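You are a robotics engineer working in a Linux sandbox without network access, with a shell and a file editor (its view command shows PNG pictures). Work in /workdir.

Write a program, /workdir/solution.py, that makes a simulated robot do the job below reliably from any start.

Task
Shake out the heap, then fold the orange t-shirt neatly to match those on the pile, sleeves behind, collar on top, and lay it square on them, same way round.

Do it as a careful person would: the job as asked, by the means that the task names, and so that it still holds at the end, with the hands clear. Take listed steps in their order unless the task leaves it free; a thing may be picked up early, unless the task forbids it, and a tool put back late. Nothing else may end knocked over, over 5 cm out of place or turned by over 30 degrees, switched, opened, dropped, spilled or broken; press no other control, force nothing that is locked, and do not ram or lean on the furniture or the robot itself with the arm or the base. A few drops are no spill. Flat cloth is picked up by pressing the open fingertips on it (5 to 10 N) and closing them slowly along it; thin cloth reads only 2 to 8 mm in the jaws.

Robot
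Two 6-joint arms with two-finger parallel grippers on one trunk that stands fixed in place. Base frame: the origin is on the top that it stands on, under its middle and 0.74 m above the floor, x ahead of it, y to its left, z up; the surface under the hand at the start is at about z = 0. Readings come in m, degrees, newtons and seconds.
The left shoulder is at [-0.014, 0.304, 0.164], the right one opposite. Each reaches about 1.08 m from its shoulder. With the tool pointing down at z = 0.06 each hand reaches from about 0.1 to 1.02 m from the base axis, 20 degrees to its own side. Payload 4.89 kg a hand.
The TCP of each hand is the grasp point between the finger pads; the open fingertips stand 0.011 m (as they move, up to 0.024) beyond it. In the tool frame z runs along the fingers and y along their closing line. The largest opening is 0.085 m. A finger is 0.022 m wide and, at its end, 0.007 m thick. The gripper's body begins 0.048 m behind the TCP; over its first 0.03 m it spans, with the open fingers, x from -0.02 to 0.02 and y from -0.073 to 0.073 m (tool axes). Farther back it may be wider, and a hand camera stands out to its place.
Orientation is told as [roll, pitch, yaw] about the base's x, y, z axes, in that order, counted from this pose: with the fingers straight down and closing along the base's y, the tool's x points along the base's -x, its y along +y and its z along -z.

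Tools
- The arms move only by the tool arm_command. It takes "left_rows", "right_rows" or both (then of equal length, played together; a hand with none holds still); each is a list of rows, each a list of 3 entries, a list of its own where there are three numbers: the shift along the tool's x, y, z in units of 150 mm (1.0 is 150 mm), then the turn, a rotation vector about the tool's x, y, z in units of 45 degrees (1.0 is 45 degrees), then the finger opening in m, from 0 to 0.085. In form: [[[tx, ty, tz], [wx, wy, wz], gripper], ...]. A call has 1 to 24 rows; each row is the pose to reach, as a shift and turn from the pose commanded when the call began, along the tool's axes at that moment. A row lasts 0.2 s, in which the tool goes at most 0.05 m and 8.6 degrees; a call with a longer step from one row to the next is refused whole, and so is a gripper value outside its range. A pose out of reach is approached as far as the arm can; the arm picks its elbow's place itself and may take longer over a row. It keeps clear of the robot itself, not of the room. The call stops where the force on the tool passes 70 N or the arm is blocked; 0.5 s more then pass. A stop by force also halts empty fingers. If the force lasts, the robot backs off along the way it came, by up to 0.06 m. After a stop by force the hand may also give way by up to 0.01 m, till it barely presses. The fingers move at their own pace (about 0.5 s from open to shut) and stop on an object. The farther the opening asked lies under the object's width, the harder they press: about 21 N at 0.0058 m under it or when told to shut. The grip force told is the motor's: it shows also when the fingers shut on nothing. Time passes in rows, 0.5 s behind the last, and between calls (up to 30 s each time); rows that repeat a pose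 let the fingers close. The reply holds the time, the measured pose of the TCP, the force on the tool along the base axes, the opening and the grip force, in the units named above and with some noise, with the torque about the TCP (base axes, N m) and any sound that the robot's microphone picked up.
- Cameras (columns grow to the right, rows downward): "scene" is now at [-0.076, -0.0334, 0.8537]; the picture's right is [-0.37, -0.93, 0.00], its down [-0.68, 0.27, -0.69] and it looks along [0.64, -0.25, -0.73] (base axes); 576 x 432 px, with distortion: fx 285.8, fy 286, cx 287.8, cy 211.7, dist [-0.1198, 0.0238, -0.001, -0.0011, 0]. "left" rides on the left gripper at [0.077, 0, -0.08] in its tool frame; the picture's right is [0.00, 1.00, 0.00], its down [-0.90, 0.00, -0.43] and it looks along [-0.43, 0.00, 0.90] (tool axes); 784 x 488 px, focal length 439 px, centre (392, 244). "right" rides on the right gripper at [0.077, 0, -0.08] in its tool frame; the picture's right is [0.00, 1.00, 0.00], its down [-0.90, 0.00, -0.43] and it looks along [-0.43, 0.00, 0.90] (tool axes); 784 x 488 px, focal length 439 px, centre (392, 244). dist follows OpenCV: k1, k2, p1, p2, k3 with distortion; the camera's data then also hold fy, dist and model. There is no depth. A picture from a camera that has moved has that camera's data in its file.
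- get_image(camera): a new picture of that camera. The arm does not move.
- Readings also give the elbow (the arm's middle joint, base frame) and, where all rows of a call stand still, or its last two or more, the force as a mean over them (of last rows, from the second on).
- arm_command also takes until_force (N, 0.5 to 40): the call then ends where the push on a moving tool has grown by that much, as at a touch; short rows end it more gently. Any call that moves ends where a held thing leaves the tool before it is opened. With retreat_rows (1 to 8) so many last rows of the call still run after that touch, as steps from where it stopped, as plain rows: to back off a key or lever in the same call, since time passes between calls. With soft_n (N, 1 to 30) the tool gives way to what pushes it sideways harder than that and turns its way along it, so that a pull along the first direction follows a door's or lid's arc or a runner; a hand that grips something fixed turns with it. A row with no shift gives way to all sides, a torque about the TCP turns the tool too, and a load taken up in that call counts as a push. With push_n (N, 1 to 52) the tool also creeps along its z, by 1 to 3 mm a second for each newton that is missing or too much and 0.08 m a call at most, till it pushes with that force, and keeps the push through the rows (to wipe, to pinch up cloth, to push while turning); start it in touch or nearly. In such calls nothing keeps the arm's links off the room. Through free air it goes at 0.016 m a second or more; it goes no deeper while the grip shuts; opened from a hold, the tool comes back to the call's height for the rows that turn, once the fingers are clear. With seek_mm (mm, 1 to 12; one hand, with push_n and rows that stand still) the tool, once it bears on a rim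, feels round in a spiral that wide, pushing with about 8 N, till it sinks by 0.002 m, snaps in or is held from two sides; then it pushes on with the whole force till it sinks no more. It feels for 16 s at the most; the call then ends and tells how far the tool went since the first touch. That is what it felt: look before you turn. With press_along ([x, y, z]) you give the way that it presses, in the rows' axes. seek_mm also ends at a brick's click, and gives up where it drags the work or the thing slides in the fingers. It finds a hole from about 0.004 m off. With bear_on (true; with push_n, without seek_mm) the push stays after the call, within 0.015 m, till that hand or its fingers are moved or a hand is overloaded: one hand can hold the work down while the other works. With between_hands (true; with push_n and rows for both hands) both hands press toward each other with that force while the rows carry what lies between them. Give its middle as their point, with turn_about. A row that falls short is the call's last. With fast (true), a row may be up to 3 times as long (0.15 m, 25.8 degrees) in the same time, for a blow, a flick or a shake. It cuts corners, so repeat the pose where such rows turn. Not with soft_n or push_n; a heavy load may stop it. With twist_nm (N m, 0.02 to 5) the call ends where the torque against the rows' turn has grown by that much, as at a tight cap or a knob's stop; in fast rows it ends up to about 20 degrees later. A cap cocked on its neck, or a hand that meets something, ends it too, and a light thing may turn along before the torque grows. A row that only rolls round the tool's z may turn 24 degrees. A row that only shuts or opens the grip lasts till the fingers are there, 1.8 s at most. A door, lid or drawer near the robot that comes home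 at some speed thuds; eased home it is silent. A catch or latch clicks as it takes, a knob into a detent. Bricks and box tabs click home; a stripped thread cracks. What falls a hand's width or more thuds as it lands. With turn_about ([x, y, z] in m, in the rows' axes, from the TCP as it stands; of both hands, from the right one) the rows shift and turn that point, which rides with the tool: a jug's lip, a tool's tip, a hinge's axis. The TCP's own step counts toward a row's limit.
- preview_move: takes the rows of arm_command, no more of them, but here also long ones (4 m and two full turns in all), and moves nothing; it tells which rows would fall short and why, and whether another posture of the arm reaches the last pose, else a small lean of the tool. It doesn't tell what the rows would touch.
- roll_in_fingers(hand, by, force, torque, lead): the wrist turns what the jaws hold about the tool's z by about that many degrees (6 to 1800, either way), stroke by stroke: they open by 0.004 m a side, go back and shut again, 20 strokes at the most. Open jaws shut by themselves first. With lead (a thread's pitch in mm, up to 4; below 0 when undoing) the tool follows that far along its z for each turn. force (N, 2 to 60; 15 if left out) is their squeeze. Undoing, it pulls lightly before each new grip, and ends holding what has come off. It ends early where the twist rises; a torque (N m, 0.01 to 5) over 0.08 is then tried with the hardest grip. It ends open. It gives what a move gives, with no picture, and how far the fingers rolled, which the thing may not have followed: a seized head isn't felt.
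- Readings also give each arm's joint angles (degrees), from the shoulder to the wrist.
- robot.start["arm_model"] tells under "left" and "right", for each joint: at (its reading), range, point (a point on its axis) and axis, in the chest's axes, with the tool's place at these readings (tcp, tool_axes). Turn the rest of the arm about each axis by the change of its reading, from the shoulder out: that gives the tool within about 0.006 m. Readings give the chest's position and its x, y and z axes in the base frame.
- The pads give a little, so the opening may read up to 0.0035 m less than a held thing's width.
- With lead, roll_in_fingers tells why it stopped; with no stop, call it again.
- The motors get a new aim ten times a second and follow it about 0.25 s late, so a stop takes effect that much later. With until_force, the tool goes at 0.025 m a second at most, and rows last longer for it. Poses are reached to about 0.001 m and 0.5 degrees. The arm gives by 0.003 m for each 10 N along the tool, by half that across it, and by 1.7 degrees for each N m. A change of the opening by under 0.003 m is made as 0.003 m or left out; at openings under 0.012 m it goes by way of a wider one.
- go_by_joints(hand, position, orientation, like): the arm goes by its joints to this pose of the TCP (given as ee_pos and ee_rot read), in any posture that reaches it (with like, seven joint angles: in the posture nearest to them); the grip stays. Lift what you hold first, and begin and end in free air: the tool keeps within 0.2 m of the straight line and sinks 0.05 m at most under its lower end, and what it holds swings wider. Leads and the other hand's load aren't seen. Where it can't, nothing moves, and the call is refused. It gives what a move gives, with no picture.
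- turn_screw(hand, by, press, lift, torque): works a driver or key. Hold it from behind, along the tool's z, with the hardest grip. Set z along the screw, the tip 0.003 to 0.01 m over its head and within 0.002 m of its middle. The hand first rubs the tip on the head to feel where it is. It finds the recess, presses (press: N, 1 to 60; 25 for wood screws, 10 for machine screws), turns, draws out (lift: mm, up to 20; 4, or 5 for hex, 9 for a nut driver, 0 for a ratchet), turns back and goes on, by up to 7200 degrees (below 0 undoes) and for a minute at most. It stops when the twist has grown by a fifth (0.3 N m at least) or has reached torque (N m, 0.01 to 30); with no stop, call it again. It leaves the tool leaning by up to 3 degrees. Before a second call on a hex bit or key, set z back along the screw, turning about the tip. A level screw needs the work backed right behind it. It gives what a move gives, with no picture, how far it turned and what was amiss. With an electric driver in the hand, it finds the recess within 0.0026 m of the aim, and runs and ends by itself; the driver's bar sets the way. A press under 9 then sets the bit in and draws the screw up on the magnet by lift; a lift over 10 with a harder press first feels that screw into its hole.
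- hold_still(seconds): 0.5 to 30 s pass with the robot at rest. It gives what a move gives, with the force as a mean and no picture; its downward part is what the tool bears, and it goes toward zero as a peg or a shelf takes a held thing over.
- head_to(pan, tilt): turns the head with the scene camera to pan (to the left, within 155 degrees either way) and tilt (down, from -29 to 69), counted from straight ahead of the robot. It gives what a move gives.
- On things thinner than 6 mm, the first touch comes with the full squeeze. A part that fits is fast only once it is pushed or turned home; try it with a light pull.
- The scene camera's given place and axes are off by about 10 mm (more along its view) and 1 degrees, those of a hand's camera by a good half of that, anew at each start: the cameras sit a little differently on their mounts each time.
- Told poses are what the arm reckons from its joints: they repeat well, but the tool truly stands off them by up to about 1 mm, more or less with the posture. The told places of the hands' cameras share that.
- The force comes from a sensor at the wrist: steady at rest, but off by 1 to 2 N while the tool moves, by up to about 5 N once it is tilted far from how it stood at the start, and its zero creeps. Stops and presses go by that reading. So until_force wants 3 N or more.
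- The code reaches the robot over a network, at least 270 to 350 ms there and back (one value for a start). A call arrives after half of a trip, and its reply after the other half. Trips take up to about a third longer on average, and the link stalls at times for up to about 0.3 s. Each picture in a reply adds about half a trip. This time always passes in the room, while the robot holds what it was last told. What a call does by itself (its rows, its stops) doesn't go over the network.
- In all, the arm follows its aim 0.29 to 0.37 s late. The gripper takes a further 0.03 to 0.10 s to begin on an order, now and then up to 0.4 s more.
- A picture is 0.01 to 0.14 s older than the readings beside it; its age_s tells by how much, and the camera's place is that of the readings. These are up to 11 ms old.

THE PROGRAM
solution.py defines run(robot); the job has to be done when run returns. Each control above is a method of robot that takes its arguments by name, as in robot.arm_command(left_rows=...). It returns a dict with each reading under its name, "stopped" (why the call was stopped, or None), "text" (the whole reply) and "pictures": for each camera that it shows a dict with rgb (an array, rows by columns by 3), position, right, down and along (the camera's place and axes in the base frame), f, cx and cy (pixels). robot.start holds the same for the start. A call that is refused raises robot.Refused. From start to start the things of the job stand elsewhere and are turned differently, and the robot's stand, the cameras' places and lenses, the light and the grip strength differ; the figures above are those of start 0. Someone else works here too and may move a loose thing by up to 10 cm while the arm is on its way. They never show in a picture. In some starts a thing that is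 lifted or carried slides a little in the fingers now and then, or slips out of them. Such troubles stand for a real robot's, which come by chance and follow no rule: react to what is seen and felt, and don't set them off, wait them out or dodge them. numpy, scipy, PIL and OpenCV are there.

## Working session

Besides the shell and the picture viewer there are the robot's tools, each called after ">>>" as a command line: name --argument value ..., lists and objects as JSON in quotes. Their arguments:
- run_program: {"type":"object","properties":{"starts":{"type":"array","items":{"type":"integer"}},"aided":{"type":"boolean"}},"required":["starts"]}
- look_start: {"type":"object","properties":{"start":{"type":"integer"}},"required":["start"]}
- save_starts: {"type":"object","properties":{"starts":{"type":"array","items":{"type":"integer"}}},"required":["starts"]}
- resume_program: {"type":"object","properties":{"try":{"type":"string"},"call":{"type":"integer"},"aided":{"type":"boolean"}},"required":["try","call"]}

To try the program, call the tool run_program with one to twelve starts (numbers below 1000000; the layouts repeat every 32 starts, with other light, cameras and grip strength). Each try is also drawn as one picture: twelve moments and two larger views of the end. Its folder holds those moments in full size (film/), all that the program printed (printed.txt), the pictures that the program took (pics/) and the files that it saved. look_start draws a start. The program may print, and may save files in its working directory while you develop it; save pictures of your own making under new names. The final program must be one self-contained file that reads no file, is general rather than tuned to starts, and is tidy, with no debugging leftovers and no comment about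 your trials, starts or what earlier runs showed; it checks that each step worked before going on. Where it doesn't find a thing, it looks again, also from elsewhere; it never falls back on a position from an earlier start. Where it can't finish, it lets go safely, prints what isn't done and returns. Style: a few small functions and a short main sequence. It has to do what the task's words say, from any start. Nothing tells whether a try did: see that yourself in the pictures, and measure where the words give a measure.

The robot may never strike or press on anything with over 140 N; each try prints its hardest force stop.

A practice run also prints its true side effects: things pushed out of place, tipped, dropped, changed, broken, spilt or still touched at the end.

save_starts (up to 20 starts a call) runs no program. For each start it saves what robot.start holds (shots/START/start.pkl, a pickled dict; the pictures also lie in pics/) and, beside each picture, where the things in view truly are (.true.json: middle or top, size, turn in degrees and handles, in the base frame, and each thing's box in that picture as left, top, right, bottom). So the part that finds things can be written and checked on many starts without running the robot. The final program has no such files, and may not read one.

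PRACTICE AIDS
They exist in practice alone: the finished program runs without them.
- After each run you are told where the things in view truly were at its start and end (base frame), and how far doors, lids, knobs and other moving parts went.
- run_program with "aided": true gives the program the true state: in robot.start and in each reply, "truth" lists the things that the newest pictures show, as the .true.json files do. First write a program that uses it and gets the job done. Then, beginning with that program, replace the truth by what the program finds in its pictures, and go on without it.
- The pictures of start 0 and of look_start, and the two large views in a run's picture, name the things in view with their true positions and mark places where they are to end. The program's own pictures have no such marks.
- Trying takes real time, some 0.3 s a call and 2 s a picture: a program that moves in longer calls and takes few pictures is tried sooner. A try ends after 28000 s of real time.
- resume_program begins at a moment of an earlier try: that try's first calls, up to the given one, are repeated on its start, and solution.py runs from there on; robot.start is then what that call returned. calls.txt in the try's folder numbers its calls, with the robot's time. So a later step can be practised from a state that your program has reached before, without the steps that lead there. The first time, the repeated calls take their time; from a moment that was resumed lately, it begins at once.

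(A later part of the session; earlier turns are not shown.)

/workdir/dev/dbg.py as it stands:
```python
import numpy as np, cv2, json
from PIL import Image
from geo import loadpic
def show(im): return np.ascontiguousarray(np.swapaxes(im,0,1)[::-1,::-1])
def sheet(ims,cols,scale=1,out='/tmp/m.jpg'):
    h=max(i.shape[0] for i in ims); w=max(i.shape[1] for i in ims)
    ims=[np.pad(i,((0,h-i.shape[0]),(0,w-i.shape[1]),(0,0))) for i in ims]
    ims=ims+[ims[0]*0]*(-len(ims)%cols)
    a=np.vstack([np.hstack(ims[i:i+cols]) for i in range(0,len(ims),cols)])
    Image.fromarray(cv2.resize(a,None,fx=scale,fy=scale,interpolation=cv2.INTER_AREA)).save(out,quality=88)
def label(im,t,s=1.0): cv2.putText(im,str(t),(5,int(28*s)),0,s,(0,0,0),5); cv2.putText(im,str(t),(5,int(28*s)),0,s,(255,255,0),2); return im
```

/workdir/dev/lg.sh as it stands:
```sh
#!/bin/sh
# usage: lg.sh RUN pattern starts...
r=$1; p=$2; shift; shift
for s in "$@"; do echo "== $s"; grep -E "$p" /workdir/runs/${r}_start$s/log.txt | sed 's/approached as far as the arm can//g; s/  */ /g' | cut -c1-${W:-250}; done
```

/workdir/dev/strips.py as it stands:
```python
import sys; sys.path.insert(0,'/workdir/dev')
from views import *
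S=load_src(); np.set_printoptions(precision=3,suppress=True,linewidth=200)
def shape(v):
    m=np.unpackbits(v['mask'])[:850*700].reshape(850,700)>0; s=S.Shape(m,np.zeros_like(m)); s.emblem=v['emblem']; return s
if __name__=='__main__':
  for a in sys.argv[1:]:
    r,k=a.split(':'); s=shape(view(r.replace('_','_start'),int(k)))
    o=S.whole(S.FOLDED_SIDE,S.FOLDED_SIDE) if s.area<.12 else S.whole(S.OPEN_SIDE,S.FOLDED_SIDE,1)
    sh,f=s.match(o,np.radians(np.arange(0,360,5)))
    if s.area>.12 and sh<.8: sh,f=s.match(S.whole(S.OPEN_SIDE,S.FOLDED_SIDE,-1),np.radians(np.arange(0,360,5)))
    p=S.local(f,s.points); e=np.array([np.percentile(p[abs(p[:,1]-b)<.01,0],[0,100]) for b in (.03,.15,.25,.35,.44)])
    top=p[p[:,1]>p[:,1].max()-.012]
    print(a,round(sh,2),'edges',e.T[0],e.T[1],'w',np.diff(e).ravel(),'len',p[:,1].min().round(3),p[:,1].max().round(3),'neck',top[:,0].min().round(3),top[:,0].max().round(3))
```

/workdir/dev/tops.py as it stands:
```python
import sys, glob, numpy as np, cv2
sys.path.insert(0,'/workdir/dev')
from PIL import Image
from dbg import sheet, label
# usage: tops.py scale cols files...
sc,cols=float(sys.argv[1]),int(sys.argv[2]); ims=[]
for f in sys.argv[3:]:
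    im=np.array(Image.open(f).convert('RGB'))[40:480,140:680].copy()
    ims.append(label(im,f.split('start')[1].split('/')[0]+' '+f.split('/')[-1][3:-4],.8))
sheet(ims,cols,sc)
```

```bash
cd /workdir; cat dev/v/d_task.py dev/v/y_var.py dev/v/z_dev.py
```

```text
# ---------------------------------------------------------------- hanging the shirt up and laying it down

LIFT, HANG = STEPS + 1, 4 * STEPS + 1


def line_frame(a, b):
    """The frame between two grips, with b on its right."""
    return np.array([*(a + b) / 2, heading(b - a) + np.pi / 2])


def hang_tracks(start, span, ends, end_span, height, way=1):
    """Tracks that lift cloth from the start frame till it hangs and draw it down onto the table, to the end frames."""
    ends = ends + [0, 0, np.pi * (way < 0)]
    hang = ends - way * (height + 0.03) * unit(ends[:, 2]) @ np.eye(2, 3)
    start = np.broadcast_to(start, ends.shape)
    frames = np.stack([start, between(start, hang, 0.2), between(start, hang, 0.6), hang, between(hang, ends), ends], 1)
    keys = zip([span] * 3 + [end_span] * 3, [0.002, 0.35 * height, 0.85 * height, height, height / 2, 0.014], [0, 0, 0, 0, 10, 20])
    return track(frames, [[(sign * width / 2, 0, z, 0, way * lean) for sign in ((-1, 1) if span else (0,))] for width, z, lean in keys])


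def pinch_track(frames, a, b):
    a, b = np.array(a), np.array(b)
    return track(frames[:, None], [[(*a, 0.002, 0, 0), (*b, 0.002, 0, 0)]], np.degrees(heading(b - a)) - 90)


def is_heap(cell, shirt):
    return bool(shirt.area < 0.034 and cell.dropped_at is None or cell.room.ground(shirt.centre))


def dangle(cell, shirt):
    """Lifts the shirt by one place, shakes it, and draws it out on the table so that its lowest part lies last."""
    compact = is_heap(cell, shirt)
    if compact:
        starts = [np.append(shirt.inset(shirt.centre, 0.03), angle) for angle in (0, np.pi / 2)]
    else:
        ends = [shirt.hull[norm(shirt.hull[:, None] - (shirt.centre if cell.dropped_at is None else cell.dropped_at)).min(1).argmax()]]
        ends.append(shirt.hull[norm(shirt.hull - ends[0]).argmax()])
        starts = [np.append(shirt.inset(end, 0.012), heading(shirt.centre - end) + turn) for turn in (np.pi / 2, 0) for end in ends]
    rope = [(-0.07, 0.02), (0.07, 0.02), (-0.09, -0.3), (0.09, -0.3), (-0.06, -0.55), (0.06, -0.55)]
    goals, costs = cell.room.choose(rope, lambda frames: [hang_tracks(starts[0], 0, frames, 0, 0.66), pinch_track(frames, (0, 0), (0, -0.5))])
    tracks = np.vstack([hang_tracks(start, 0, goals, 0, 0.66) for start in starts])
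    tracks[:, 0, 0, 2] += cell.room.ground(tracks[:, 0, 0, :2])
    _, path = cell.room.plan(tracks, np.concatenate([costs + dislike for dislike in (0, 3, 1, 4)[:len(starts)]]))
    if not (compact and take_from_top(cell, path)):
        cell.pinch(path, RIGHT)
    cell.follow(path[LIFT + compact:HANG])
    cell.shake(RIGHT, 0.12)
    cell.follow(path[HANG:])
    cell.release(RIGHT)


def take_from_top(cell, path):
    """Grips a heap no deeper than it takes to get hold of it."""
    cell.aim(path, RIGHT)
    for stance in divided(path[1:STEPS], 0.025, 90)[1:]:
        cell.grip[RIGHT] = 0.04
        cell.follow([stance])
        cell.fingers(RIGHT, 0)
        if cell.holds(1):
            return True
        cell.fingers(RIGHT, 0.04)
    return False


def spread(cell, grips, reach, height, footprint, then, dislikes):
    """Takes the shirt by two places, stretches and shakes it, and draws it down flat, as it lay or turned over."""
    start, span = line_frame(*grips), norm(grips[1] - grips[0])
    options = []
    for way, dislike in zip((1, -1), dislikes):
        def tracks(frames):
            return [hang_tracks(start, span, frames, max(reach, span), height, way), pinch_track(frames, *mirror(then, way))]
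        goals, costs = cell.room.choose(mirror(footprint, way), tracks)
        options.append((tracks(goals)[0], costs + dislike))
    _, path = cell.room.plan(*map(np.concatenate, zip(*options)))
    rise = cell.room.ease(apart(path[STEPS:HANG], span), freedom(path[STEPS:HANG], 0.12), True)[0]
    cell.pinch(path)
    cell.follow(rise[1:])
    path = cell.stretch(path[HANG - 1:], reach)
    cell.follow(path[:1])
    cell.shake(BOTH, 0.1)
    cell.follow(path[1:])
    cell.release()


def grips_at(shirt, tips):
    """Grips near two tips, ordered so that the cloth lies behind their frame, and whether that kept their order."""
    order = 1 if local(line_frame(*tips), shirt.centre)[1] < 0 else -1
    return np.array([shirt.inset(tip, 0.012) for tip in tips])[::order], order


def spread_by_ends(cell, shirt):
    footprint = [(-0.29, 0), (0.29, 0), (-0.22, -0.2), (0.22, -0.2), (-0.12, -0.35), (0.12, -0.35)]
    spread(cell, grips_at(shirt, shirt.ends())[0], 0.58, 0.42, footprint, footprint[:2], (0, 0))


def spread_by_sleeves(cell, shirt):
    """Lets the shirt hang from both sleeves, so that its front and back fall into line."""
    cuff, hem = shirt.side()[0]
    cuffs = grips_at(shirt, [cuff, shirt.hull[(2 * norm(shirt.hull - cuff) + norm(shirt.hull - hem)).argmax()]])[0]
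    s = V["slide"]
    grips = grips_at(shirt, cuffs + place(line_frame(*cuffs) * [0, 0, 1], [(s, 0.7 * s), (-s, 0.7 * s)]))[0]
    footprint = [(-0.27, 0.03), (0.27, 0.03), (-0.19, -0.38 - s / 2), (0.19, -0.38 - s / 2)]
    spread(cell, grips, 0.56 - 2 * s, 0.43 + s / 2, footprint, footprint[::2], (2, 0) if shirt.emblem is None else (0, 2))


def spread_by_side(cell, shirt):
    """Takes a cuff and the hem's corner below it, and lays the shirt down with its print up."""
    grips, side = grips_at(shirt, shirt.side()[0])
    held = line_frame(CUFF, HEM)
    footprint = mirror(local(held, [(0.28, 0.38), (0.182, 0), (0.058, 0.498), (-0.14, 0.465), (-0.182, 0.3), (-0.182, 0)]), side)
    then = mirror(local(held, FOLD_GRIPS), side)
    spread(cell, grips, norm(CUFF - HEM) + 0.03, 0.5, footprint, then, (20, 0) if shirt.emblem is None else (0, 20))


def open_sides(shirt):
    """The sides that lie smooth, with their frames, if the shirt lies open with its print up."""
    if shirt.emblem is None or shirt.area < 0.16:
        return []
    fits = [(side, *shirt.match(mirror(OPEN_SIDE, side), np.radians(np.arange(0, 360, 5)))) for side in (-1, 1)]
    return [(side, frame) for side, share, frame in fits if share > 0.8 and norm(local(frame, shirt.emblem) - EMBLEM) < 0.03]


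def next_move(shirt, done):
    """What to do with a shirt that is not yet open, after these moves since it last hung by one tip."""
    last = done[-1] if done else None
    if len(done) < 6 and shirt.side()[1] < (3.4 if shirt.area > 0.11 else 2.4):
        face_down = shirt.emblem is None and shirt.area > 0.16
        return spread_by_side if last in (None, spread_by_sleeves) or face_down else spread_by_sleeves
    return spread_by_ends if last is dangle and norm(np.diff(shirt.ends(), axis=0)) > 0.42 else dangle


def shake_out(cell):
    """Works on the shirt till it lies open, then begins the fold; gives the side that is still open, and the frame."""
    done, failed = [], []
    for _ in range(24):
        shirt = cell.look()
        sides = open_sides(shirt)
        moves = [turn_over] * bool(sides) + [next_move(shirt, done), dangle]
        move = next((move for move in moves if move not in failed), dangle)
        try:
            if move is turn_over:
                return turn_over(cell, sides)
            done_then = [] if is_heap(cell, shirt) else [dangle] if move is dangle else done + [move]
            move(cell, shirt)
            done, failed = done_then, []
        except Moved as trouble:
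            print("looking again:", trouble)
        except Trouble as trouble:
            print("trying another way:", trouble)
            failed.append(move)
            let_go(cell)
    raise Trouble("the shirt does not come to lie open")


# ---------------------------------------------------------------- folding

def side_tracks(frames, side):
    arcs = [[(side * (crease + (a - crease) * np.cos(s)), b, 0.014 + 0.85 * (a - crease) * np.sin(s), -side * 40 * max(2 * s / np.pi - 1, 0), 0)
             for (a, b), crease in ((CUFF, FOLD + 0.028), (HEM, FOLD + 0.01))] for s in np.radians(np.arange(0, 181, 45))]
    tracks = track(frames[:, None], arcs, 0)
    tracks[:, 0, :, 2] = 0.002
    return tracks


def cross_tracks(frames, grips=((-0.08, 0.02), (0.08, 0.02))):
    arc, crease = [(1, 0.004, 0), (0.6, 0.14, 0), (0, 0.2, 0.3), (-0.6, 0.12, 0.8), (-1, V["end_z"], 1)], V["crease"]
    return track(frames[:, None], [[(a, crease + share * (b - crease), z, 12 * np.sign(a), V["lean"] * tilt) for a, b in grips] for share, z, tilt in arc], V["twist"])


def packet_frames(frames):
    return np.c_[place(frames, [(0, 0.75 * LENGTH)])[:, 0], frames[:, 2]]


def pile_tracks(frames, pile, size=PACKET):
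    half, edge = size[0] / 2 - 0.022, size[1] / 2 - 0.016
    pile = np.broadcast_to(pile, frames.shape)
    keys = [(frames, -edge, 0.008, 0), (frames, 0.05 - edge, 0.13, 0), (between(frames, pile), -0.08, 0.27, 0),
            (pile, -0.15, 0.27, 0), (pile, 0.02, 0.14, 25), (pile, 0.105, PILE_TOP + 0.02, 30)]
    spots = [[(sign * half, along, z, sign * 12, tilt) for sign in (-1, 1)] for _, along, z, tilt in keys]
    return track(np.stack([key[0] for key in keys], 1), spots)


def turn_over(cell, sides):
    """Lifts the shirt along one fold line and lays it on its front, with that side folded onto its back."""
    options, layouts = [], []
    for side, frame in sides:
        grips = place(frame, mirror(FOLD_GRIPS, side))[::side]
        start, span = line_frame(*grips), norm(grips[1] - grips[0])

        def tracks(frames):
            ends = np.c_[place(frames, [(-side * FOLD, FOLD_GRIPS[:, 1].mean())])[:, 0], frames[:, 2] + side * np.pi / 2]
            return [hang_tracks(start, span, ends, span + 0.006, 0.42, -1), side_tracks(frames, side)[:, ::2],
                    cross_tracks(frames)[:, ::2], pile_tracks(packet_frames(frames), cell.room.pile)[:, [0, 2, 3, 5]]]
        goals, costs = cell.room.choose(whole(OPEN_SIDE, FOLDED_SIDE, side), tracks)
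        options.append((tracks(goals)[0], costs))
        layouts += [(side, goal) for goal in goals]
    number, path = cell.room.plan(*map(np.concatenate, zip(*options)))
    cell.pinch(path, BOTH, V["open_a"], 0.003)
    cell.follow(path[LIFT:HANG])
    cell.shake(BOTH, 0.04)
    cell.follow(path[HANG:])
    cell.release()
    return layouts[number]


def check(cell, outline, frame, complaint):
    shirt = cell.look()
    share, frame = shirt.match(outline, frame[2] + np.radians(np.arange(-60, 61, 5)))
    if share < 0.75 or shirt.emblem is not None:
        raise Trouble(complaint)
    return frame


def carry(cell, tracks, opening, thickness, sweep=(0, 0)):
    _, path = cell.room.plan(tracks)
    cell.pinch(path, BOTH, opening, thickness)
    cell.follow(path[LIFT:])
    cell.release(BOTH, sweep)


def fold_side(cell, side, frame):
    frame = check(cell, whole(OPEN_SIDE, FOLDED_SIDE, side), frame, "the shirt did not come down flat")
    carry(cell, side_tracks(frame[None], side), 0.04, 0.0012, -side * 0.03 * unit(frame[2] - np.pi / 2))
    return frame


def fold_across(cell, frame):
    """Folds the hem's end over onto the collar's; gives the packet's frame."""
    frame = check(cell, whole(FOLDED_SIDE, FOLDED_SIDE), frame, "the sides are not folded straight")
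    spots = local(frame, cell.shirt.points)
    sides = np.percentile(spots[abs(spots[:, 1] - 0.04) < 0.015, 0], [1, 99]) + [V["in_a"], -V["in_a"]]
    grips = [(across, spots[abs(spots[:, 0] - across) < 0.005, 1].min() + V["in_b"]) for across in sides]
    carry(cell, cross_tracks(frame[None], grips), V["w"], 0.0027, V["sweep"] * unit(frame[2]))
    return packet_frames(frame[None])[0]


def check_packet(shirt, near):
    if shirt is None or shirt.emblem is not None:
        raise Trouble("the hem's half is not on top")
    frame, size = shirt.rectangle(near)
    if abs(size - PACKET).max() > 0.045 or shirt.area < 0.8 * size.prod():
        raise Trouble("the folded shirt is not square")
    return frame, size


def lay_on_pile(cell, frame):
    cell.measure_pile(cell.room.pile[:2])
    cell.shirt = cell.look_down(frame[:2], 0.012)
    frame, size = check_packet(cell.shirt, frame[2])
    carry(cell, pile_tracks(frame[None], cell.room.pile, size), 0.045, 0.004)
    stack = cell.look_down(cell.room.pile[:2], PILE_TOP + 0.012)
    stack.rectangle(cell.room.pile[2])


def let_go(cell):
    if not cell.grip.all():
        cell.release([hand for hand in BOTH if cell.grip[hand] == 0])


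def insist(step, *args):
    """Does a step, and begins it anew where the shirt was not found under the fingers."""
    for _ in range(3):
        try:
            return step(*args)
        except Moved as trouble:
            print("looking again:", trouble)
    return step(*args)


def run(robot):
    cell = Cell(robot)
    cell.survey()
    for _ in range(V["attempts"]):
        try:
            side, frame = shake_out(cell)
            frame = insist(fold_side, cell, side, frame)
            frame = insist(fold_across, cell, frame)
            return insist(lay_on_pile, cell, frame)
        except Trouble as trouble:
            print("starting again:", trouble)
            let_go(cell)


import os
try: _n = int(os.getcwd().split('start')[-1].split('_')[0])
except ValueError: _n = int(os.environ.get('N', 0))
_C = [dict(twist=90, lean=40, crease=.225, sweep=.03, in_a=.022, in_b=.012, w=.04, end_z=.02), dict(twist=90, lean=40, crease=.225, sweep=0, in_a=.022, in_b=.012, w=.04, end_z=.02),
      dict(twist=0, lean=40, crease=.225, sweep=.04, in_a=.014, in_b=.014, w=.032, end_z=.02), dict(twist=90, lean=40, crease=.222, sweep=.03, in_a=.022, in_b=.02, w=.055, end_z=.02)]
V = dict(_C[_n % 4], cap=2300, attempts=2, open_a=[.06, .04, .033][_n % 3], slide=[0, .09][_n // 32 % 2])


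# ======== development hooks
import os, time, pickle, traceback
from PIL import Image
np.set_printoptions(suppress=True, precision=3, linewidth=250)
T0 = time.time(); CELLS = []; COUNT = [0]; PICS = []; CALLS = [0]
class Enough(BaseException): pass
def log(*a):
    t = CELLS[0].state['time'] if CELLS else 0
    with open('log.txt', 'a') as f: f.write(f'[{time.time()-T0:5.0f} {t:4.0f} #{CALLS[0]}] ' + ' '.join(map(str, a)) + '\n')
def hands(c): return ' '.join(f"{'lr'[h]}{c.pose(h)[:3].round(3)}{c.pose(h)[3:].round(0)} F{c.reading(h, 'contact_force').round(0)} w{c.reading(h, 'gripper_width')}" for h in BOTH)
def short(r):
    if isinstance(r, (tuple, list)): return '(' + ', '.join(short(x) for x in r) + ')'
    if isinstance(r, Shape): return f'Shape(area {r.area:.3f} c {r.centre} emb {r.emblem})'
    if isinstance(r, (float, np.floating)): return f'{r:.3f}'
    if isinstance(r, np.ndarray) and r.ndim > 1: return str(r.shape)
    return str(r)[:80]
def hook(owner, name, before=False, state=False):
    f = owner[name] if isinstance(owner, dict) else getattr(owner, name)
    def g(*a, **k):
        if before: log('>>', name)
        try: r = f(*a, **k)
        except Trouble as e: log('!!', name, e); raise
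        if r is not None or state: log(name, short(r) if r is not None else '', hands(CELLS[0]) if state else '')
        return r
    owner.__setitem__(name, g) if isinstance(owner, dict) else setattr(owner, name, g)
def rgb_top(pics, height):
    best = np.zeros(GRID.shape[:2]); out = np.zeros((*best.shape, 3), 'u1')
    for pic in pics:
        rays = np.dstack([GRID, np.full(best.shape, height)]) - pic['position']; d = np.maximum(rays @ pic['along'], 1e-3)
        u, v = ((pic[c] + pic['f'] * (rays @ pic[x]) / d).astype('f4') for c, x in (('cx', 'right'), ('cy', 'down')))
        w = cv2.remap(colours(pic)[3].astype('f4'), u, v, 1) / (1 + norm(rays[..., :2]))
        out[w > best] = cv2.remap(pic['rgb'], u, v, 1)[w > best]; best = np.maximum(best, w)
    return out
_fa = from_above
def from_above(pics, height):
    PICS[:] = [pics, height]; return _fa(pics, height)
def snap(tag, shape):
    c = CELLS[0]; COUNT[0] += 1; im = rgb_top(*PICS); px = lambda p: np.round((np.asarray(p) - CORNER) / CELL).astype('i4')
    if c.room.pile is not None: cv2.polylines(im, [px(place(c.room.pile, c.room.pile_size / 2 * np.array([[1, 1], [1, -1], [-1, -1], [-1, 1]])))], True, (0, 0, 255))
    cv2.polylines(im, [px(place(c.room.table, [(-1, 0), (0, 0), (0, -.8)]))], False, (0, 0, 255))
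    Image.fromarray(np.ascontiguousarray(np.swapaxes(im, 0, 1)[::-1, ::-1][50:])).save(f'top{COUNT[0]:02d}_{tag}.png')
    pickle.dump(dict(mask=None if shape is None else np.packbits(shape.field > 0), emblem=None if shape is None else shape.emblem, table=c.room.table, pile=c.room.pile, size=c.room.pile_size,
                     height=PICS[1], truth=TRUTH[0], pics=[dict(p, rgb=cv2.imencode('.jpg', p['rgb'], [1, 97])[1]) for p in PICS[0]]), open(f'view{COUNT[0]:02d}.pkl', 'wb'))
    log('picture', COUNT[0], tag, len(PICS[0]))
    ts = TRUTH[0]['things'] if isinstance(TRUTH[0], dict) else TRUTH[0] or []
    log('  truth', *[{k: v for k, v in t.items() if k not in ('box', 'name', 'corners')} for t in ts if 'lies_open' in t])
_look, _down, _init, _send, _pic = Cell.look, Cell.look_down, Cell.__init__, Cell.send, Cell.picture
def look(c):
    s = _look(c); snap('look', s); log('side', round(s.side()[1], 2))
    if time.time() - T0 > V.get('cap', 1e9): raise Enough
    return s
def look_down(c, *a): s = _down(c, *a); snap('down', s); return s
def init(c, r): _init(c, Spy(r)); CELLS[:] = [c]
TRUTH = [None]
class Spy:
    def __init__(s, r): s.r = r
    def __getattr__(s, n): return getattr(s.r, n)
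    def get_image(s, **k):
        r = s.r.get_image(**k); t = r.get('truth')
        if t: TRUTH[0] = t
        return r
def picture(c, h): CALLS[0] += 1; return _pic(c, h)
_fing = Cell.fingers
def fingers(c, hs, o, **k):
    _fing(c, hs, o, **k)
    if 'push_n' in k: log('  shut', k['push_n'], *[f"{'lr'[h]} {norm(c.pose(h)[4:]):.0f}deg w{c.reading(h, 'gripper_width')}" for h in hs])
Cell.fingers = fingers
def send(c, path, hs=BOTH, **k):
    CALLS[0] += 1; gap = c.room.gaps(np.array(path))
    try: _send(c, path, hs, **k)
    finally:
        odd = [l[:200] for l in c.state['text'].split('\n') if 'reach' in l or 'sound' in l or 'heard' in l]
        if c.state['stopped'] or odd or gap.min() < -.012: log('  call:', (c.state['stopped'] or '')[:200], *odd, f'model {gap.min():.3f} k{gap.min(0).argmin()}', hands(c))
Cell.look, Cell.look_down, Cell.__init__, Cell.send, Cell.picture = look, look_down, init, send, picture
_aim = Cell.aim
def aim(c, path, hs):
    old = path[STEPS, :, :2].copy(); _aim(c, path, hs); log('aim', *(path[STEPS, :, :2] - old))
Cell.aim = aim
_rel = Cell.release
def release(c, *a): log('release', hands(c)); _rel(c, *a)
Cell.release = release
for n in ('pinch', 'stretch'): hook(Cell, n, state=True)
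for n in ('look', 'look_down'): hook(Cell, n)
for n in ('match', 'rectangle'): hook(Shape, n)
for n in ('plan', 'choose'): hook(Room, n)
for n in ('find_table',): hook(globals(), n)
hook(globals(), 'take_from_top', state=True)
for n in ('dangle', 'spread_by_ends', 'spread_by_sleeves', 'spread_by_side', 'turn_over', 'fold_side', 'fold_across', 'lay_on_pile'): hook(globals(), n, True)
_run = run
def run(robot):
    try: _run(robot)
    except Enough: log('time cap')
    except Exception: log(traceback.format_exc()); raise
    log('end')
```

```bash
cd /workdir; python3 dev/crop.py 2 6 011_129:-3:.012 011_129:-2:.015 011_129:-1:.056 011_130:-3:.012 011_130:-2:.015 011_130:-1:.056 011_132:-3:.012 011_132:-2:.015 011_132:-1:.056; cat dev/crop.py; ls runs/011_start129
```

```text
import sys; sys.path.insert(0,'/workdir/dev')
from strips import *
from dbg import sheet,label
# usage: crop.py scale cols run:k[:height] ...   rectified crops, 5 cm ticks
def crop(run,k,h=None,wide=.17,half=.17,res=.0008):
    if k<0: k+=1+len(glob.glob(f'/workdir/runs/{run}/view*.pkl'))
    v=view(run,k); s=shape(v); on=v['pile'] is not None and S.norm(s.centre-v['pile'][:2])<.08
    f,sz=s.rectangle(v['pile'][2] if on else S.heading(s.emblem-s.centre) if s.emblem is not None else .7)
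    if on: f=v['pile']
    elif sz[0]>sz[1]*1.3: f[2]+=np.pi/2
    if s.area>.085: half=wide=.3
    g=np.stack(np.meshgrid(np.arange(-wide,wide,res*wide/.17),np.arange(half,-half,-res*wide/.17)),-1); P=S.place(f,g.reshape(-1,2)).reshape(g.shape)
    best=np.zeros(g.shape[:2]); out=np.zeros((*best.shape,3),'u1')
    for pic in v['pics']:
        rays=np.dstack([P,np.full(best.shape,h or v['height'])])-pic['position']; d=rays@pic['along']
        u,w=((pic[c]+pic['f']*(rays@pic[x])/d).astype('f4') for c,x in (('cx','right'),('cy','down')))
        q=cv2.remap(S.colours(dict(pic,blind=[]))[3].astype('f4'),u,w,1)/(1+S.norm(rays[...,:2])); out[q>best]=cv2.remap(pic['rgb'],u,w,1)[q>best]; best=np.maximum(best,q)
    to=lambda p: np.round((np.array(p)*[1,-1]+[wide,half])/(res*wide/.17)).astype('i4')
    for x in np.arange(-.3,.31,.05):
        for y in np.arange(-.3,.31,.05): cv2.circle(out,to([x,y]),1,(0,0,0),-1)
    if s.area<.085: cv2.rectangle(out,to([-.1075,-.122]),to([.1075,.122]),(0,0,255),1)
    return label(out,f"{run.split('start')[1]}:{k} {sz[0]:.3f}x{sz[1]:.3f}",.7)
if __name__=='__main__':
    ims=[]
    for a in sys.argv[3:]:
        r,k,*h=a.split(':')
        try: ims.append(crop(r.replace('_','_start'),int(k),*map(float,h)))
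        except Exception as e: print(a,repr(e))
    sheet(ims,int(sys.argv[2]),float(sys.argv[1]))
calls.txt
film
film.png
log.txt
pics
printed.txt
solution.py
top01_down.png
top02_look.png
top03_look.png
top04_look.png
top05_down.png
top06_down.png
top07_down.png
view01.pkl
view02.pkl
view03.pkl
view04.pkl
view05.pkl
view06.pkl
view07.pkl
```

```bash
cd /workdir; W=200 sh dev/lg.sh 011 '>>|!!|shut|call:|side|time cap' 131 137 187
```

```text
== 131
[ 68 39 #17] side 1.1
[ 69 39 #17] >> turn_over
[ 210 68 #22] shut 10 l 31deg w0.004 r 20deg w0.002
[ 341 77 #25] shut 10 r 20deg w0.004
[ 503 92 #30] >> fold_side
[ 514 101 #34] side 1.0
[ 548 114 #39] shut 10 l 0deg w0.0027 r 15deg w0.0027
[ 618 121 #42] fold_side [ 0.388 -0.455 0.77 ] 
[ 618 121 #42] >> fold_across
[ 629 126 #45] side 3.68
[ 629 126 #45] !! fold_across the sides are not folded straight
[ 636 130 #48] side 3.69
[ 636 130 #48] >> dangle
[ 706 145 #52] shut 10 r 0deg w0.0047
[ 928 166 #60] side 5.68
[ 928 166 #60] >> dangle
[ 970 178 #64] shut 10 r 0deg w0.0027
[ 1132 200 #72] side 3.3
[ 1132 200 #72] >> spread_by_ends
[ 1224 220 #77] shut 10 l 0deg w0.004 r 1deg w0.0035
[ 1425 244 #87] side 1.47
[ 1425 244 #87] >> spread_by_sleeves
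[ 1464 260 #92] shut 10 l 2deg w0.0035 r 3deg w0.0032
[ 1648 283 #102] side 1.22
[ 1648 283 #102] >> spread_by_side
[ 1652 283 #102] !! plan the arms cannot make that move
[ 1652 283 #102] !! spread_by_side the arms cannot make that move
[ 1662 290 #105] side 1.08
[ 1662 290 #105] >> dangle
[ 1748 304 #109] shut 10 r 0deg w0.0035
[ 1942 330 #119] side 3.38
[ 1942 330 #119] >> spread_by_ends
[ 2073 349 #124] shut 10 l 14deg w0.0065 r 0deg w0.0035
[ 2211 360 #127] call: stopped in row 2 (right hand): the force on the tool changed by as much as was asked; the commanded pose now lies on the row's line, as far along as the tool got model 0.015 k26
[ 2419 390 #138] side 0.97
[ 2419 390 #138] time cap
== 137
[ 85 44 #19] side 1.01
[ 86 44 #19] >> turn_over
[ 155 70 #25] shut 10 l 1deg w0.0028 r 26deg w0.0021
[ 247 75 #28] shut 10 l 1deg w0.0035 r 26deg w0.0038
[ 460 92 #34] >> fold_side
[ 474 101 #38] side 0.74
[ 510 114 #43] shut 10 l 0deg w0.0028 r 23deg w0.0021
[ 606 121 #46] fold_side [ 0.152 -0.275 0.703] 
[ 606 121 #46] >> fold_across
[ 617 129 #50] side 3.43
[ 619 129 #50] !! plan the arms cannot make that move
[ 619 129 #50] !! fold_across the arms cannot make that move
[ 626 134 #53] side 3.46
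[ 626 134 #53] >> dangle
[ 662 145 #57] shut 10 r 9deg w0.0038
[ 887 167 #65] side 2.02
[ 887 167 #65] >> spread_by_sleeves
[ 931 184 #70] shut 10 l 0deg w0.0038 r 3deg w0.0035
[ 1073 192 #72] call: stopped in row 2 (left hand): the force on the tool changed by as much as was asked; the commanded pose now lies on the row's line, as far along as the tool got model 0.014 k40 l
[ 1208 210 #80] side 1.27
[ 1208 210 #80] >> spread_by_side
[ 1266 227 #85] shut 10 l 0deg w0.0024 r 11deg w0.0046
[ 1467 250 #95] side 0.71
[ 1467 250 #95] >> spread_by_sleeves
[ 1563 268 #100] shut 10 l 0deg w0.0038 r 0deg w0.0035
[ 1656 274 #101] call: stopped in row 24 (left hand): the held thing left the tool; the commanded pose is now the measured one model 0.006 k51 l[ 0.1 -0.036 0.428][-87. 4. 10.] F[-1. -0. -1.] w0.0 r[ 
[ 1847 301 #113] side 3.68
[ 1847 301 #113] >> dangle
[ 1883 315 #117] shut 10 r 40deg w0.0018
[ 2053 339 #126] side 4.85
[ 2053 339 #126] >> spread_by_ends
[ 2116 355 #131] shut 10 l 2deg w0.0035 r 1deg w0.0035
[ 2210 361 #132] call: stopped in row 24 (left hand): the held thing left the tool; the commanded pose is now the measured one model 0.011 k42 l[ 0.206 -0.009 0.417][-109. 2. 3.] F[-1. 0. 0.] w0.0 r[ 
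[ 2427 394 #146] side 6.62
[ 2427 394 #146] time cap
== 187
[ 56 29 #15] side 7.6
[ 56 29 #15] >> dangle
[ 417 69 #29] side 3.55
[ 417 69 #29] >> dangle
[ 490 84 #33] shut 10 r 0deg w0.004
[ 665 105 #41] side 3.64
[ 665 105 #41] >> spread_by_ends
[ 767 127 #47] shut 10 l 0deg w0.0036 r 26deg w0.004
[ 999 152 #57] side 1.4
[ 999 152 #57] >> spread_by_sleeves
[ 1041 170 #63] shut 10 l 0deg w0.0026 r 8deg w0.0023
[ 1107 177 #65] call: stopped in row 1 (right hand): the force on the tool changed by as much as was asked; the commanded pose now lies on the row's line, as far along as the tool got model 0.049 k29 
[ 1224 195 #73] side 1.72
[ 1224 195 #73] >> spread_by_side
[ 1268 210 #78] shut 10 l 0deg w0.0033 r 1deg w0.0036
[ 1350 218 #80] call: stopped in row 1 (left hand): the force on the tool changed by as much as was asked; the commanded pose now lies on the row's line, as far along as the tool got model 0.014 k42 l
[ 1491 248 #92] side 1.03
[ 1491 248 #92] >> turn_over
[ 1531 267 #98] shut 10 l 0deg w0.0026 r 4deg w0.0023
[ 1629 276 #101] shut 10 l 1deg w0.004 r 4deg w0.0043
[ 1776 292 #106] >> fold_side
[ 1789 297 #109] side 1.07
[ 1827 309 #114] shut 10 l 0deg w0.0 r 0deg w0.0023
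[ 1878 314 #117] shut 10 l 0deg w0.0026
[ 1965 322 #120] fold_side [ 0.233 -0.059 -0.742] 
[ 1965 322 #120] >> fold_across
[ 1976 328 #123] side 4.0
[ 1977 328 #123] !! fold_across the sides are not folded straight
[ 1983 330 #126] side 3.95
[ 1983 330 #126] >> dangle
[ 2085 344 #130] shut 10 r 5deg w0.0036
[ 2264 365 #138] side 5.88
[ 2264 365 #138] >> dangle
[ 2312 379 #143] shut 10 r 1deg w0.004
[ 2521 401 #151] side 3.01
[ 2521 401 #151] time cap
```

View /tmp/m.jpg

```text
read_image /tmp/m.jpg failed: ret.returncode=1, ret.stderr=b'convert: the picture is 5100x1700 pixels; each side may be at most 4096\n'
```

```bash
cd /workdir; cat dev/dbg.py | head -40; python3 dev/crop.py 1 3 011_129:4:.008 011_129:-2:.015 011_129:-1:.056 011_130:4:.008 011_130:-2:.015 011_130:-1:.056 011_132:4:.008 011_132:-2:.015 011_132:-1:.056
```

```text
import numpy as np, cv2, json
from PIL import Image
from geo import loadpic
def show(im): return np.ascontiguousarray(np.swapaxes(im,0,1)[::-1,::-1])
def sheet(ims,cols,scale=1,out='/tmp/m.jpg'):
    h=max(i.shape[0] for i in ims); w=max(i.shape[1] for i in ims)
    ims=[np.pad(i,((0,h-i.shape[0]),(0,w-i.shape[1]),(0,0))) for i in ims]
    ims=ims+[ims[0]*0]*(-len(ims)%cols)
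    a=np.vstack([np.hstack(ims[i:i+cols]) for i in range(0,len(ims),cols)])
    Image.fromarray(cv2.resize(a,None,fx=scale,fy=scale,interpolation=cv2.INTER_AREA)).save(out,quality=88)
def label(im,t,s=1.0): cv2.putText(im,str(t),(5,int(28*s)),0,s,(0,0,0),5); cv2.putText(im,str(t),(5,int(28*s)),0,s,(255,255,0),2); return im
```

View /tmp/m.jpg

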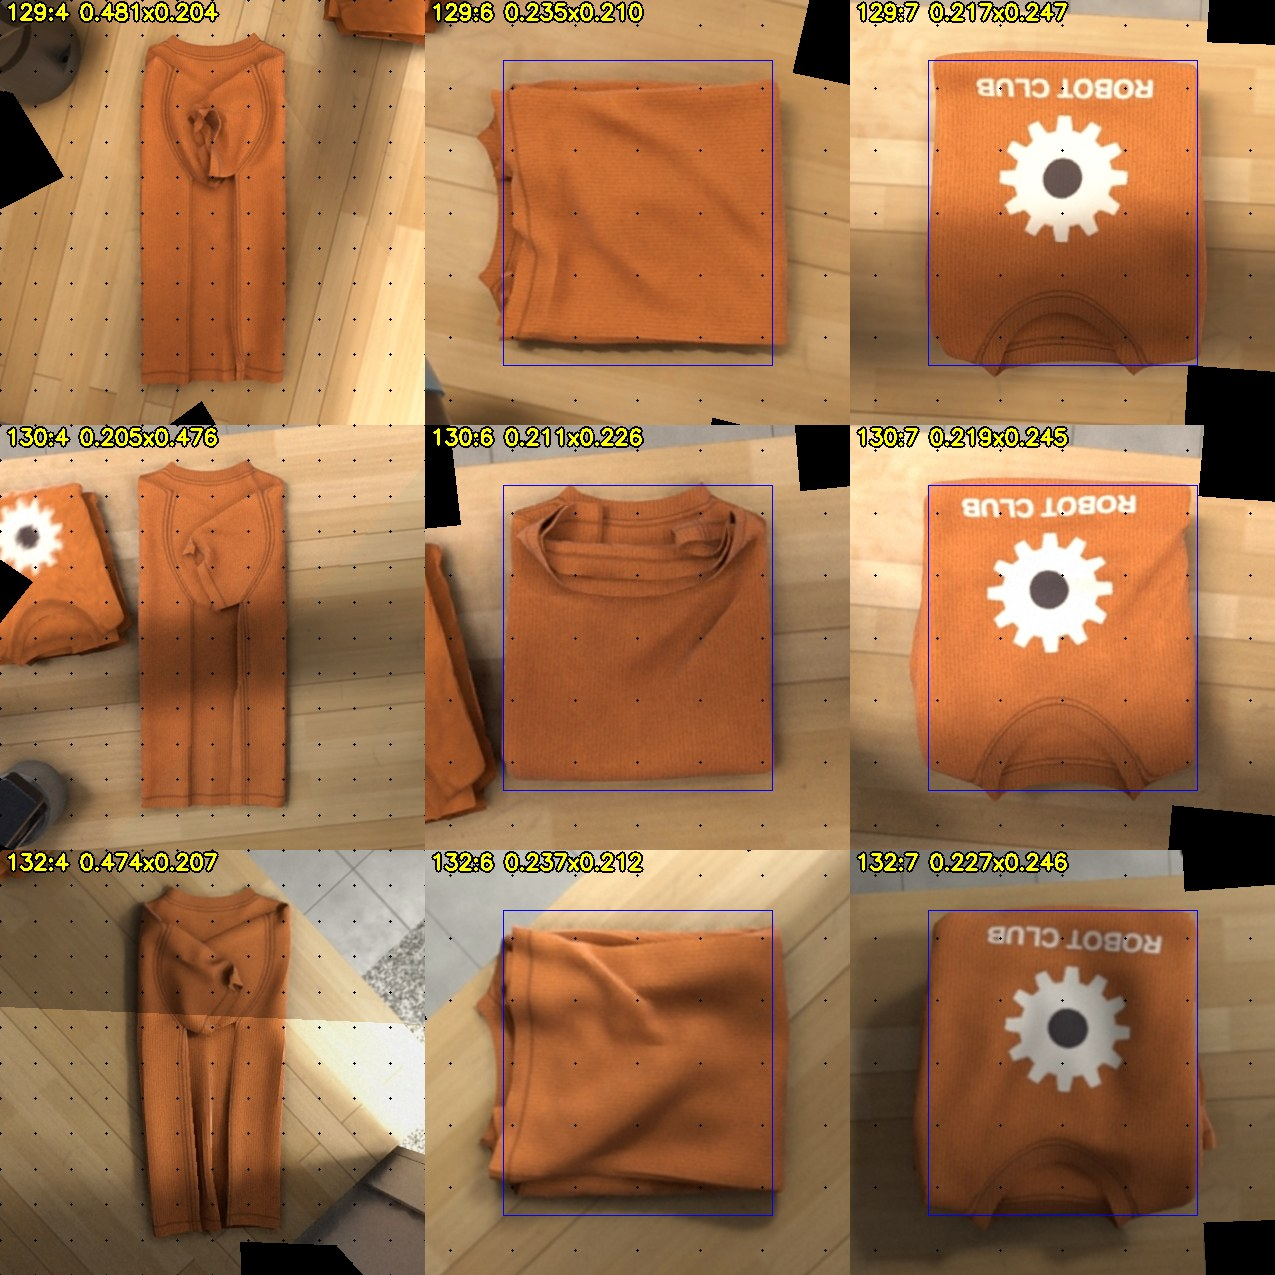

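```bash
cd /workdir; ls runs/011_start129/film; cat runs/011_start129/printed.txt | tail -20; python3 -c "
from PIL import Image
print(Image.open('runs/011_start129/film.png').size)"; python3 dev/tops.py 0.5 4 runs/011_start131/top0[2-9]*.png runs/011_start187/top*_look.png
```

```text
00_0s.png
01_15s.png
02_35s.png
03_62s.png
04_79s.png
05_91s.png
06_115s.png
07_136s.png
08_159s.png
09_180s.png
10_203s.png
11_225s.png
(1280, 1000)
```

View /tmp/m.jpg

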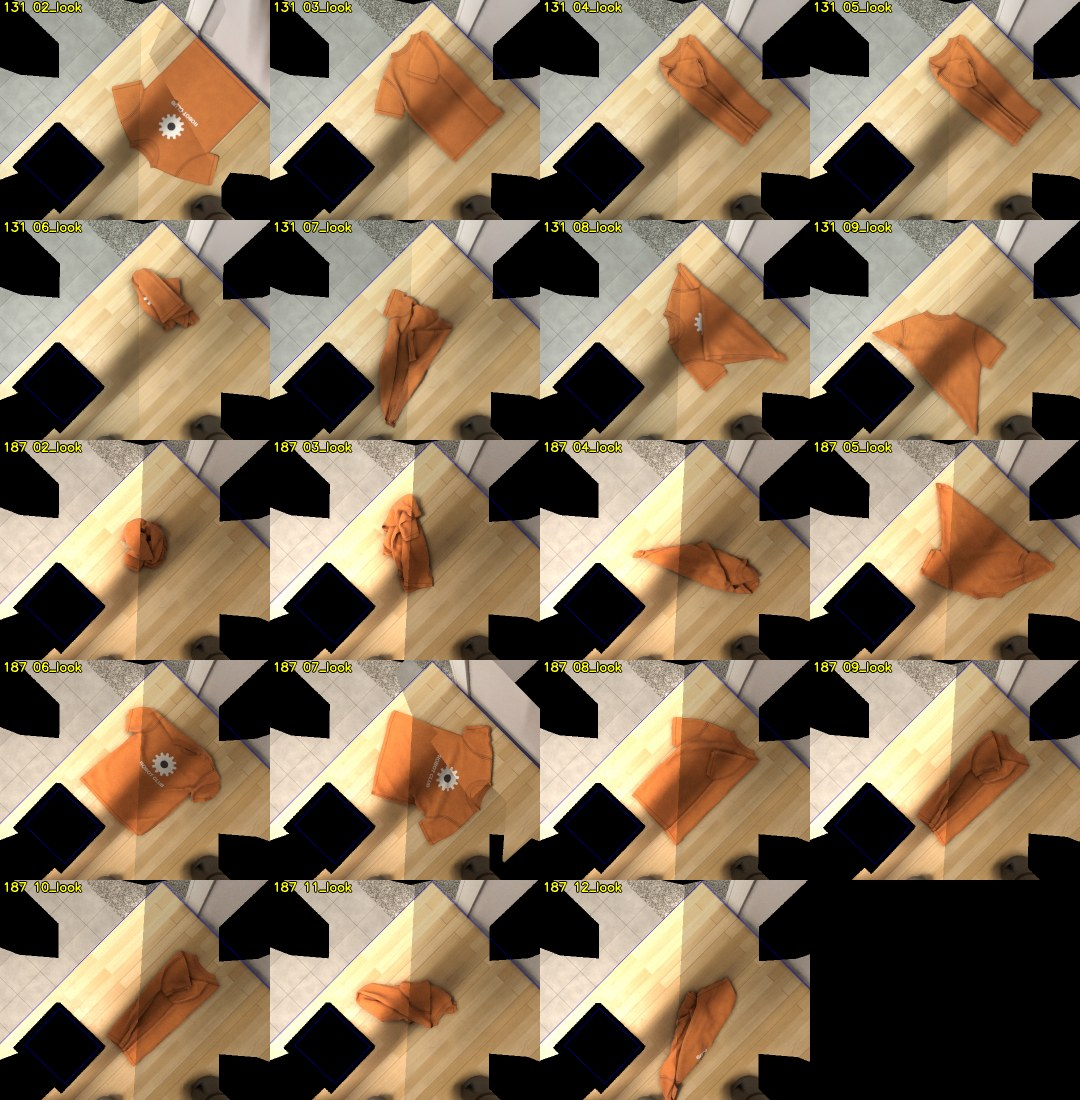

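View /workdir/runs/011_start129/film.png

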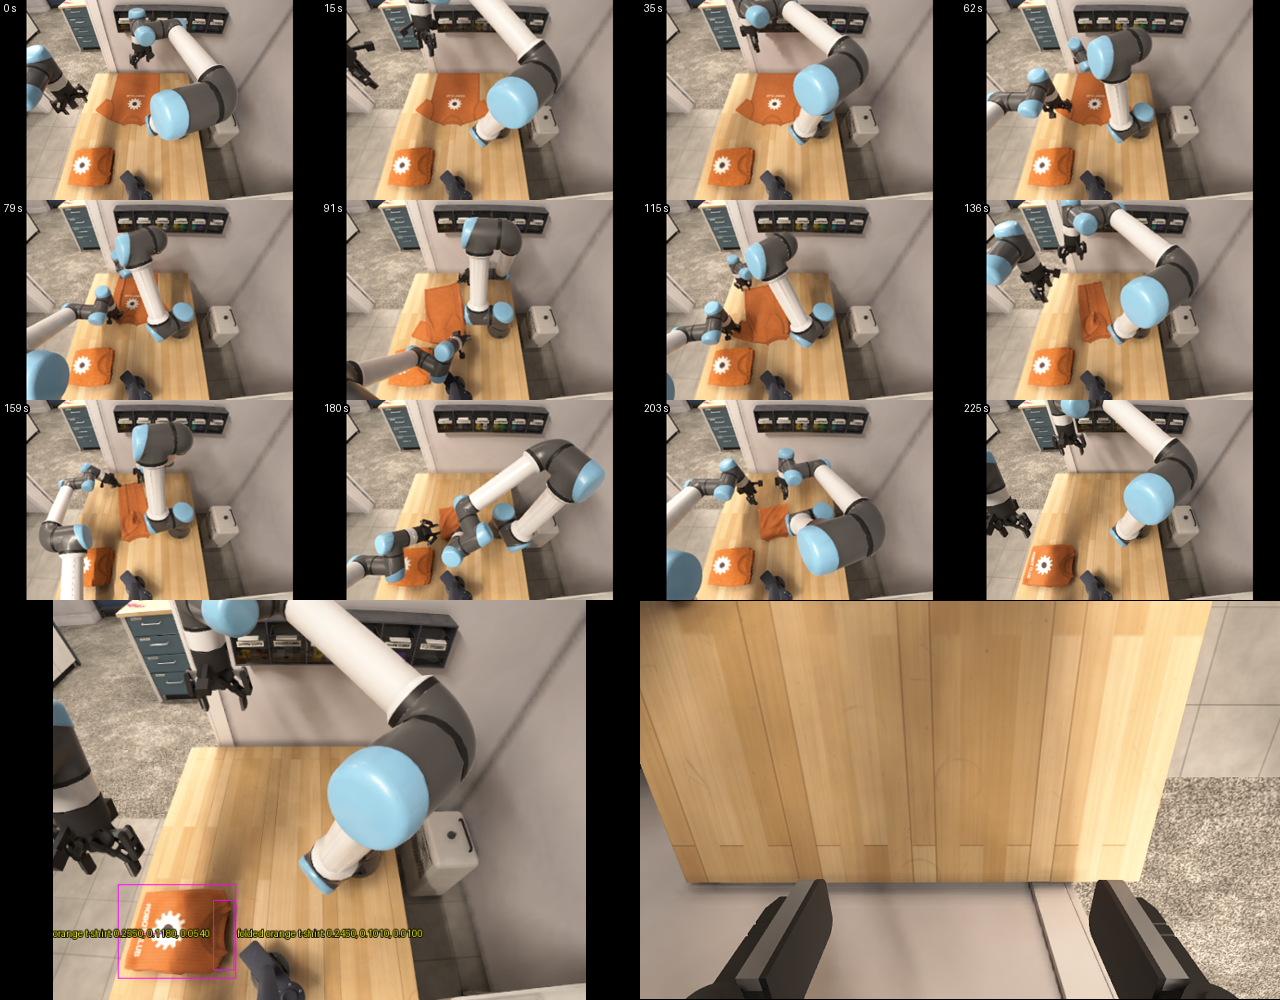

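```bash
cd /workdir; python3 dev/crop.py 1 4 011_131:3:.006 011_131:4:.006 011_187:8:.006 011_187:9:.006 011_132:3:.006 011_132:4:.006 011_137:3:.006 011_137:4:.006 011_129:3:.006 011_130:3:.006 011_187:7:.006 011_187:6:.006; cp /tmp/m.jpg /tmp/a.jpg;  python3 dev/tops.py 0.42 8 runs/011_start134/top*_look.png runs/011_start140/top*_look.png runs/011_start147/top*_look.png runs/011_start152/top*_look.png runs/011_start173/top*_look.png runs/011_start180/top*_look.png
```

```text
(no output)
```

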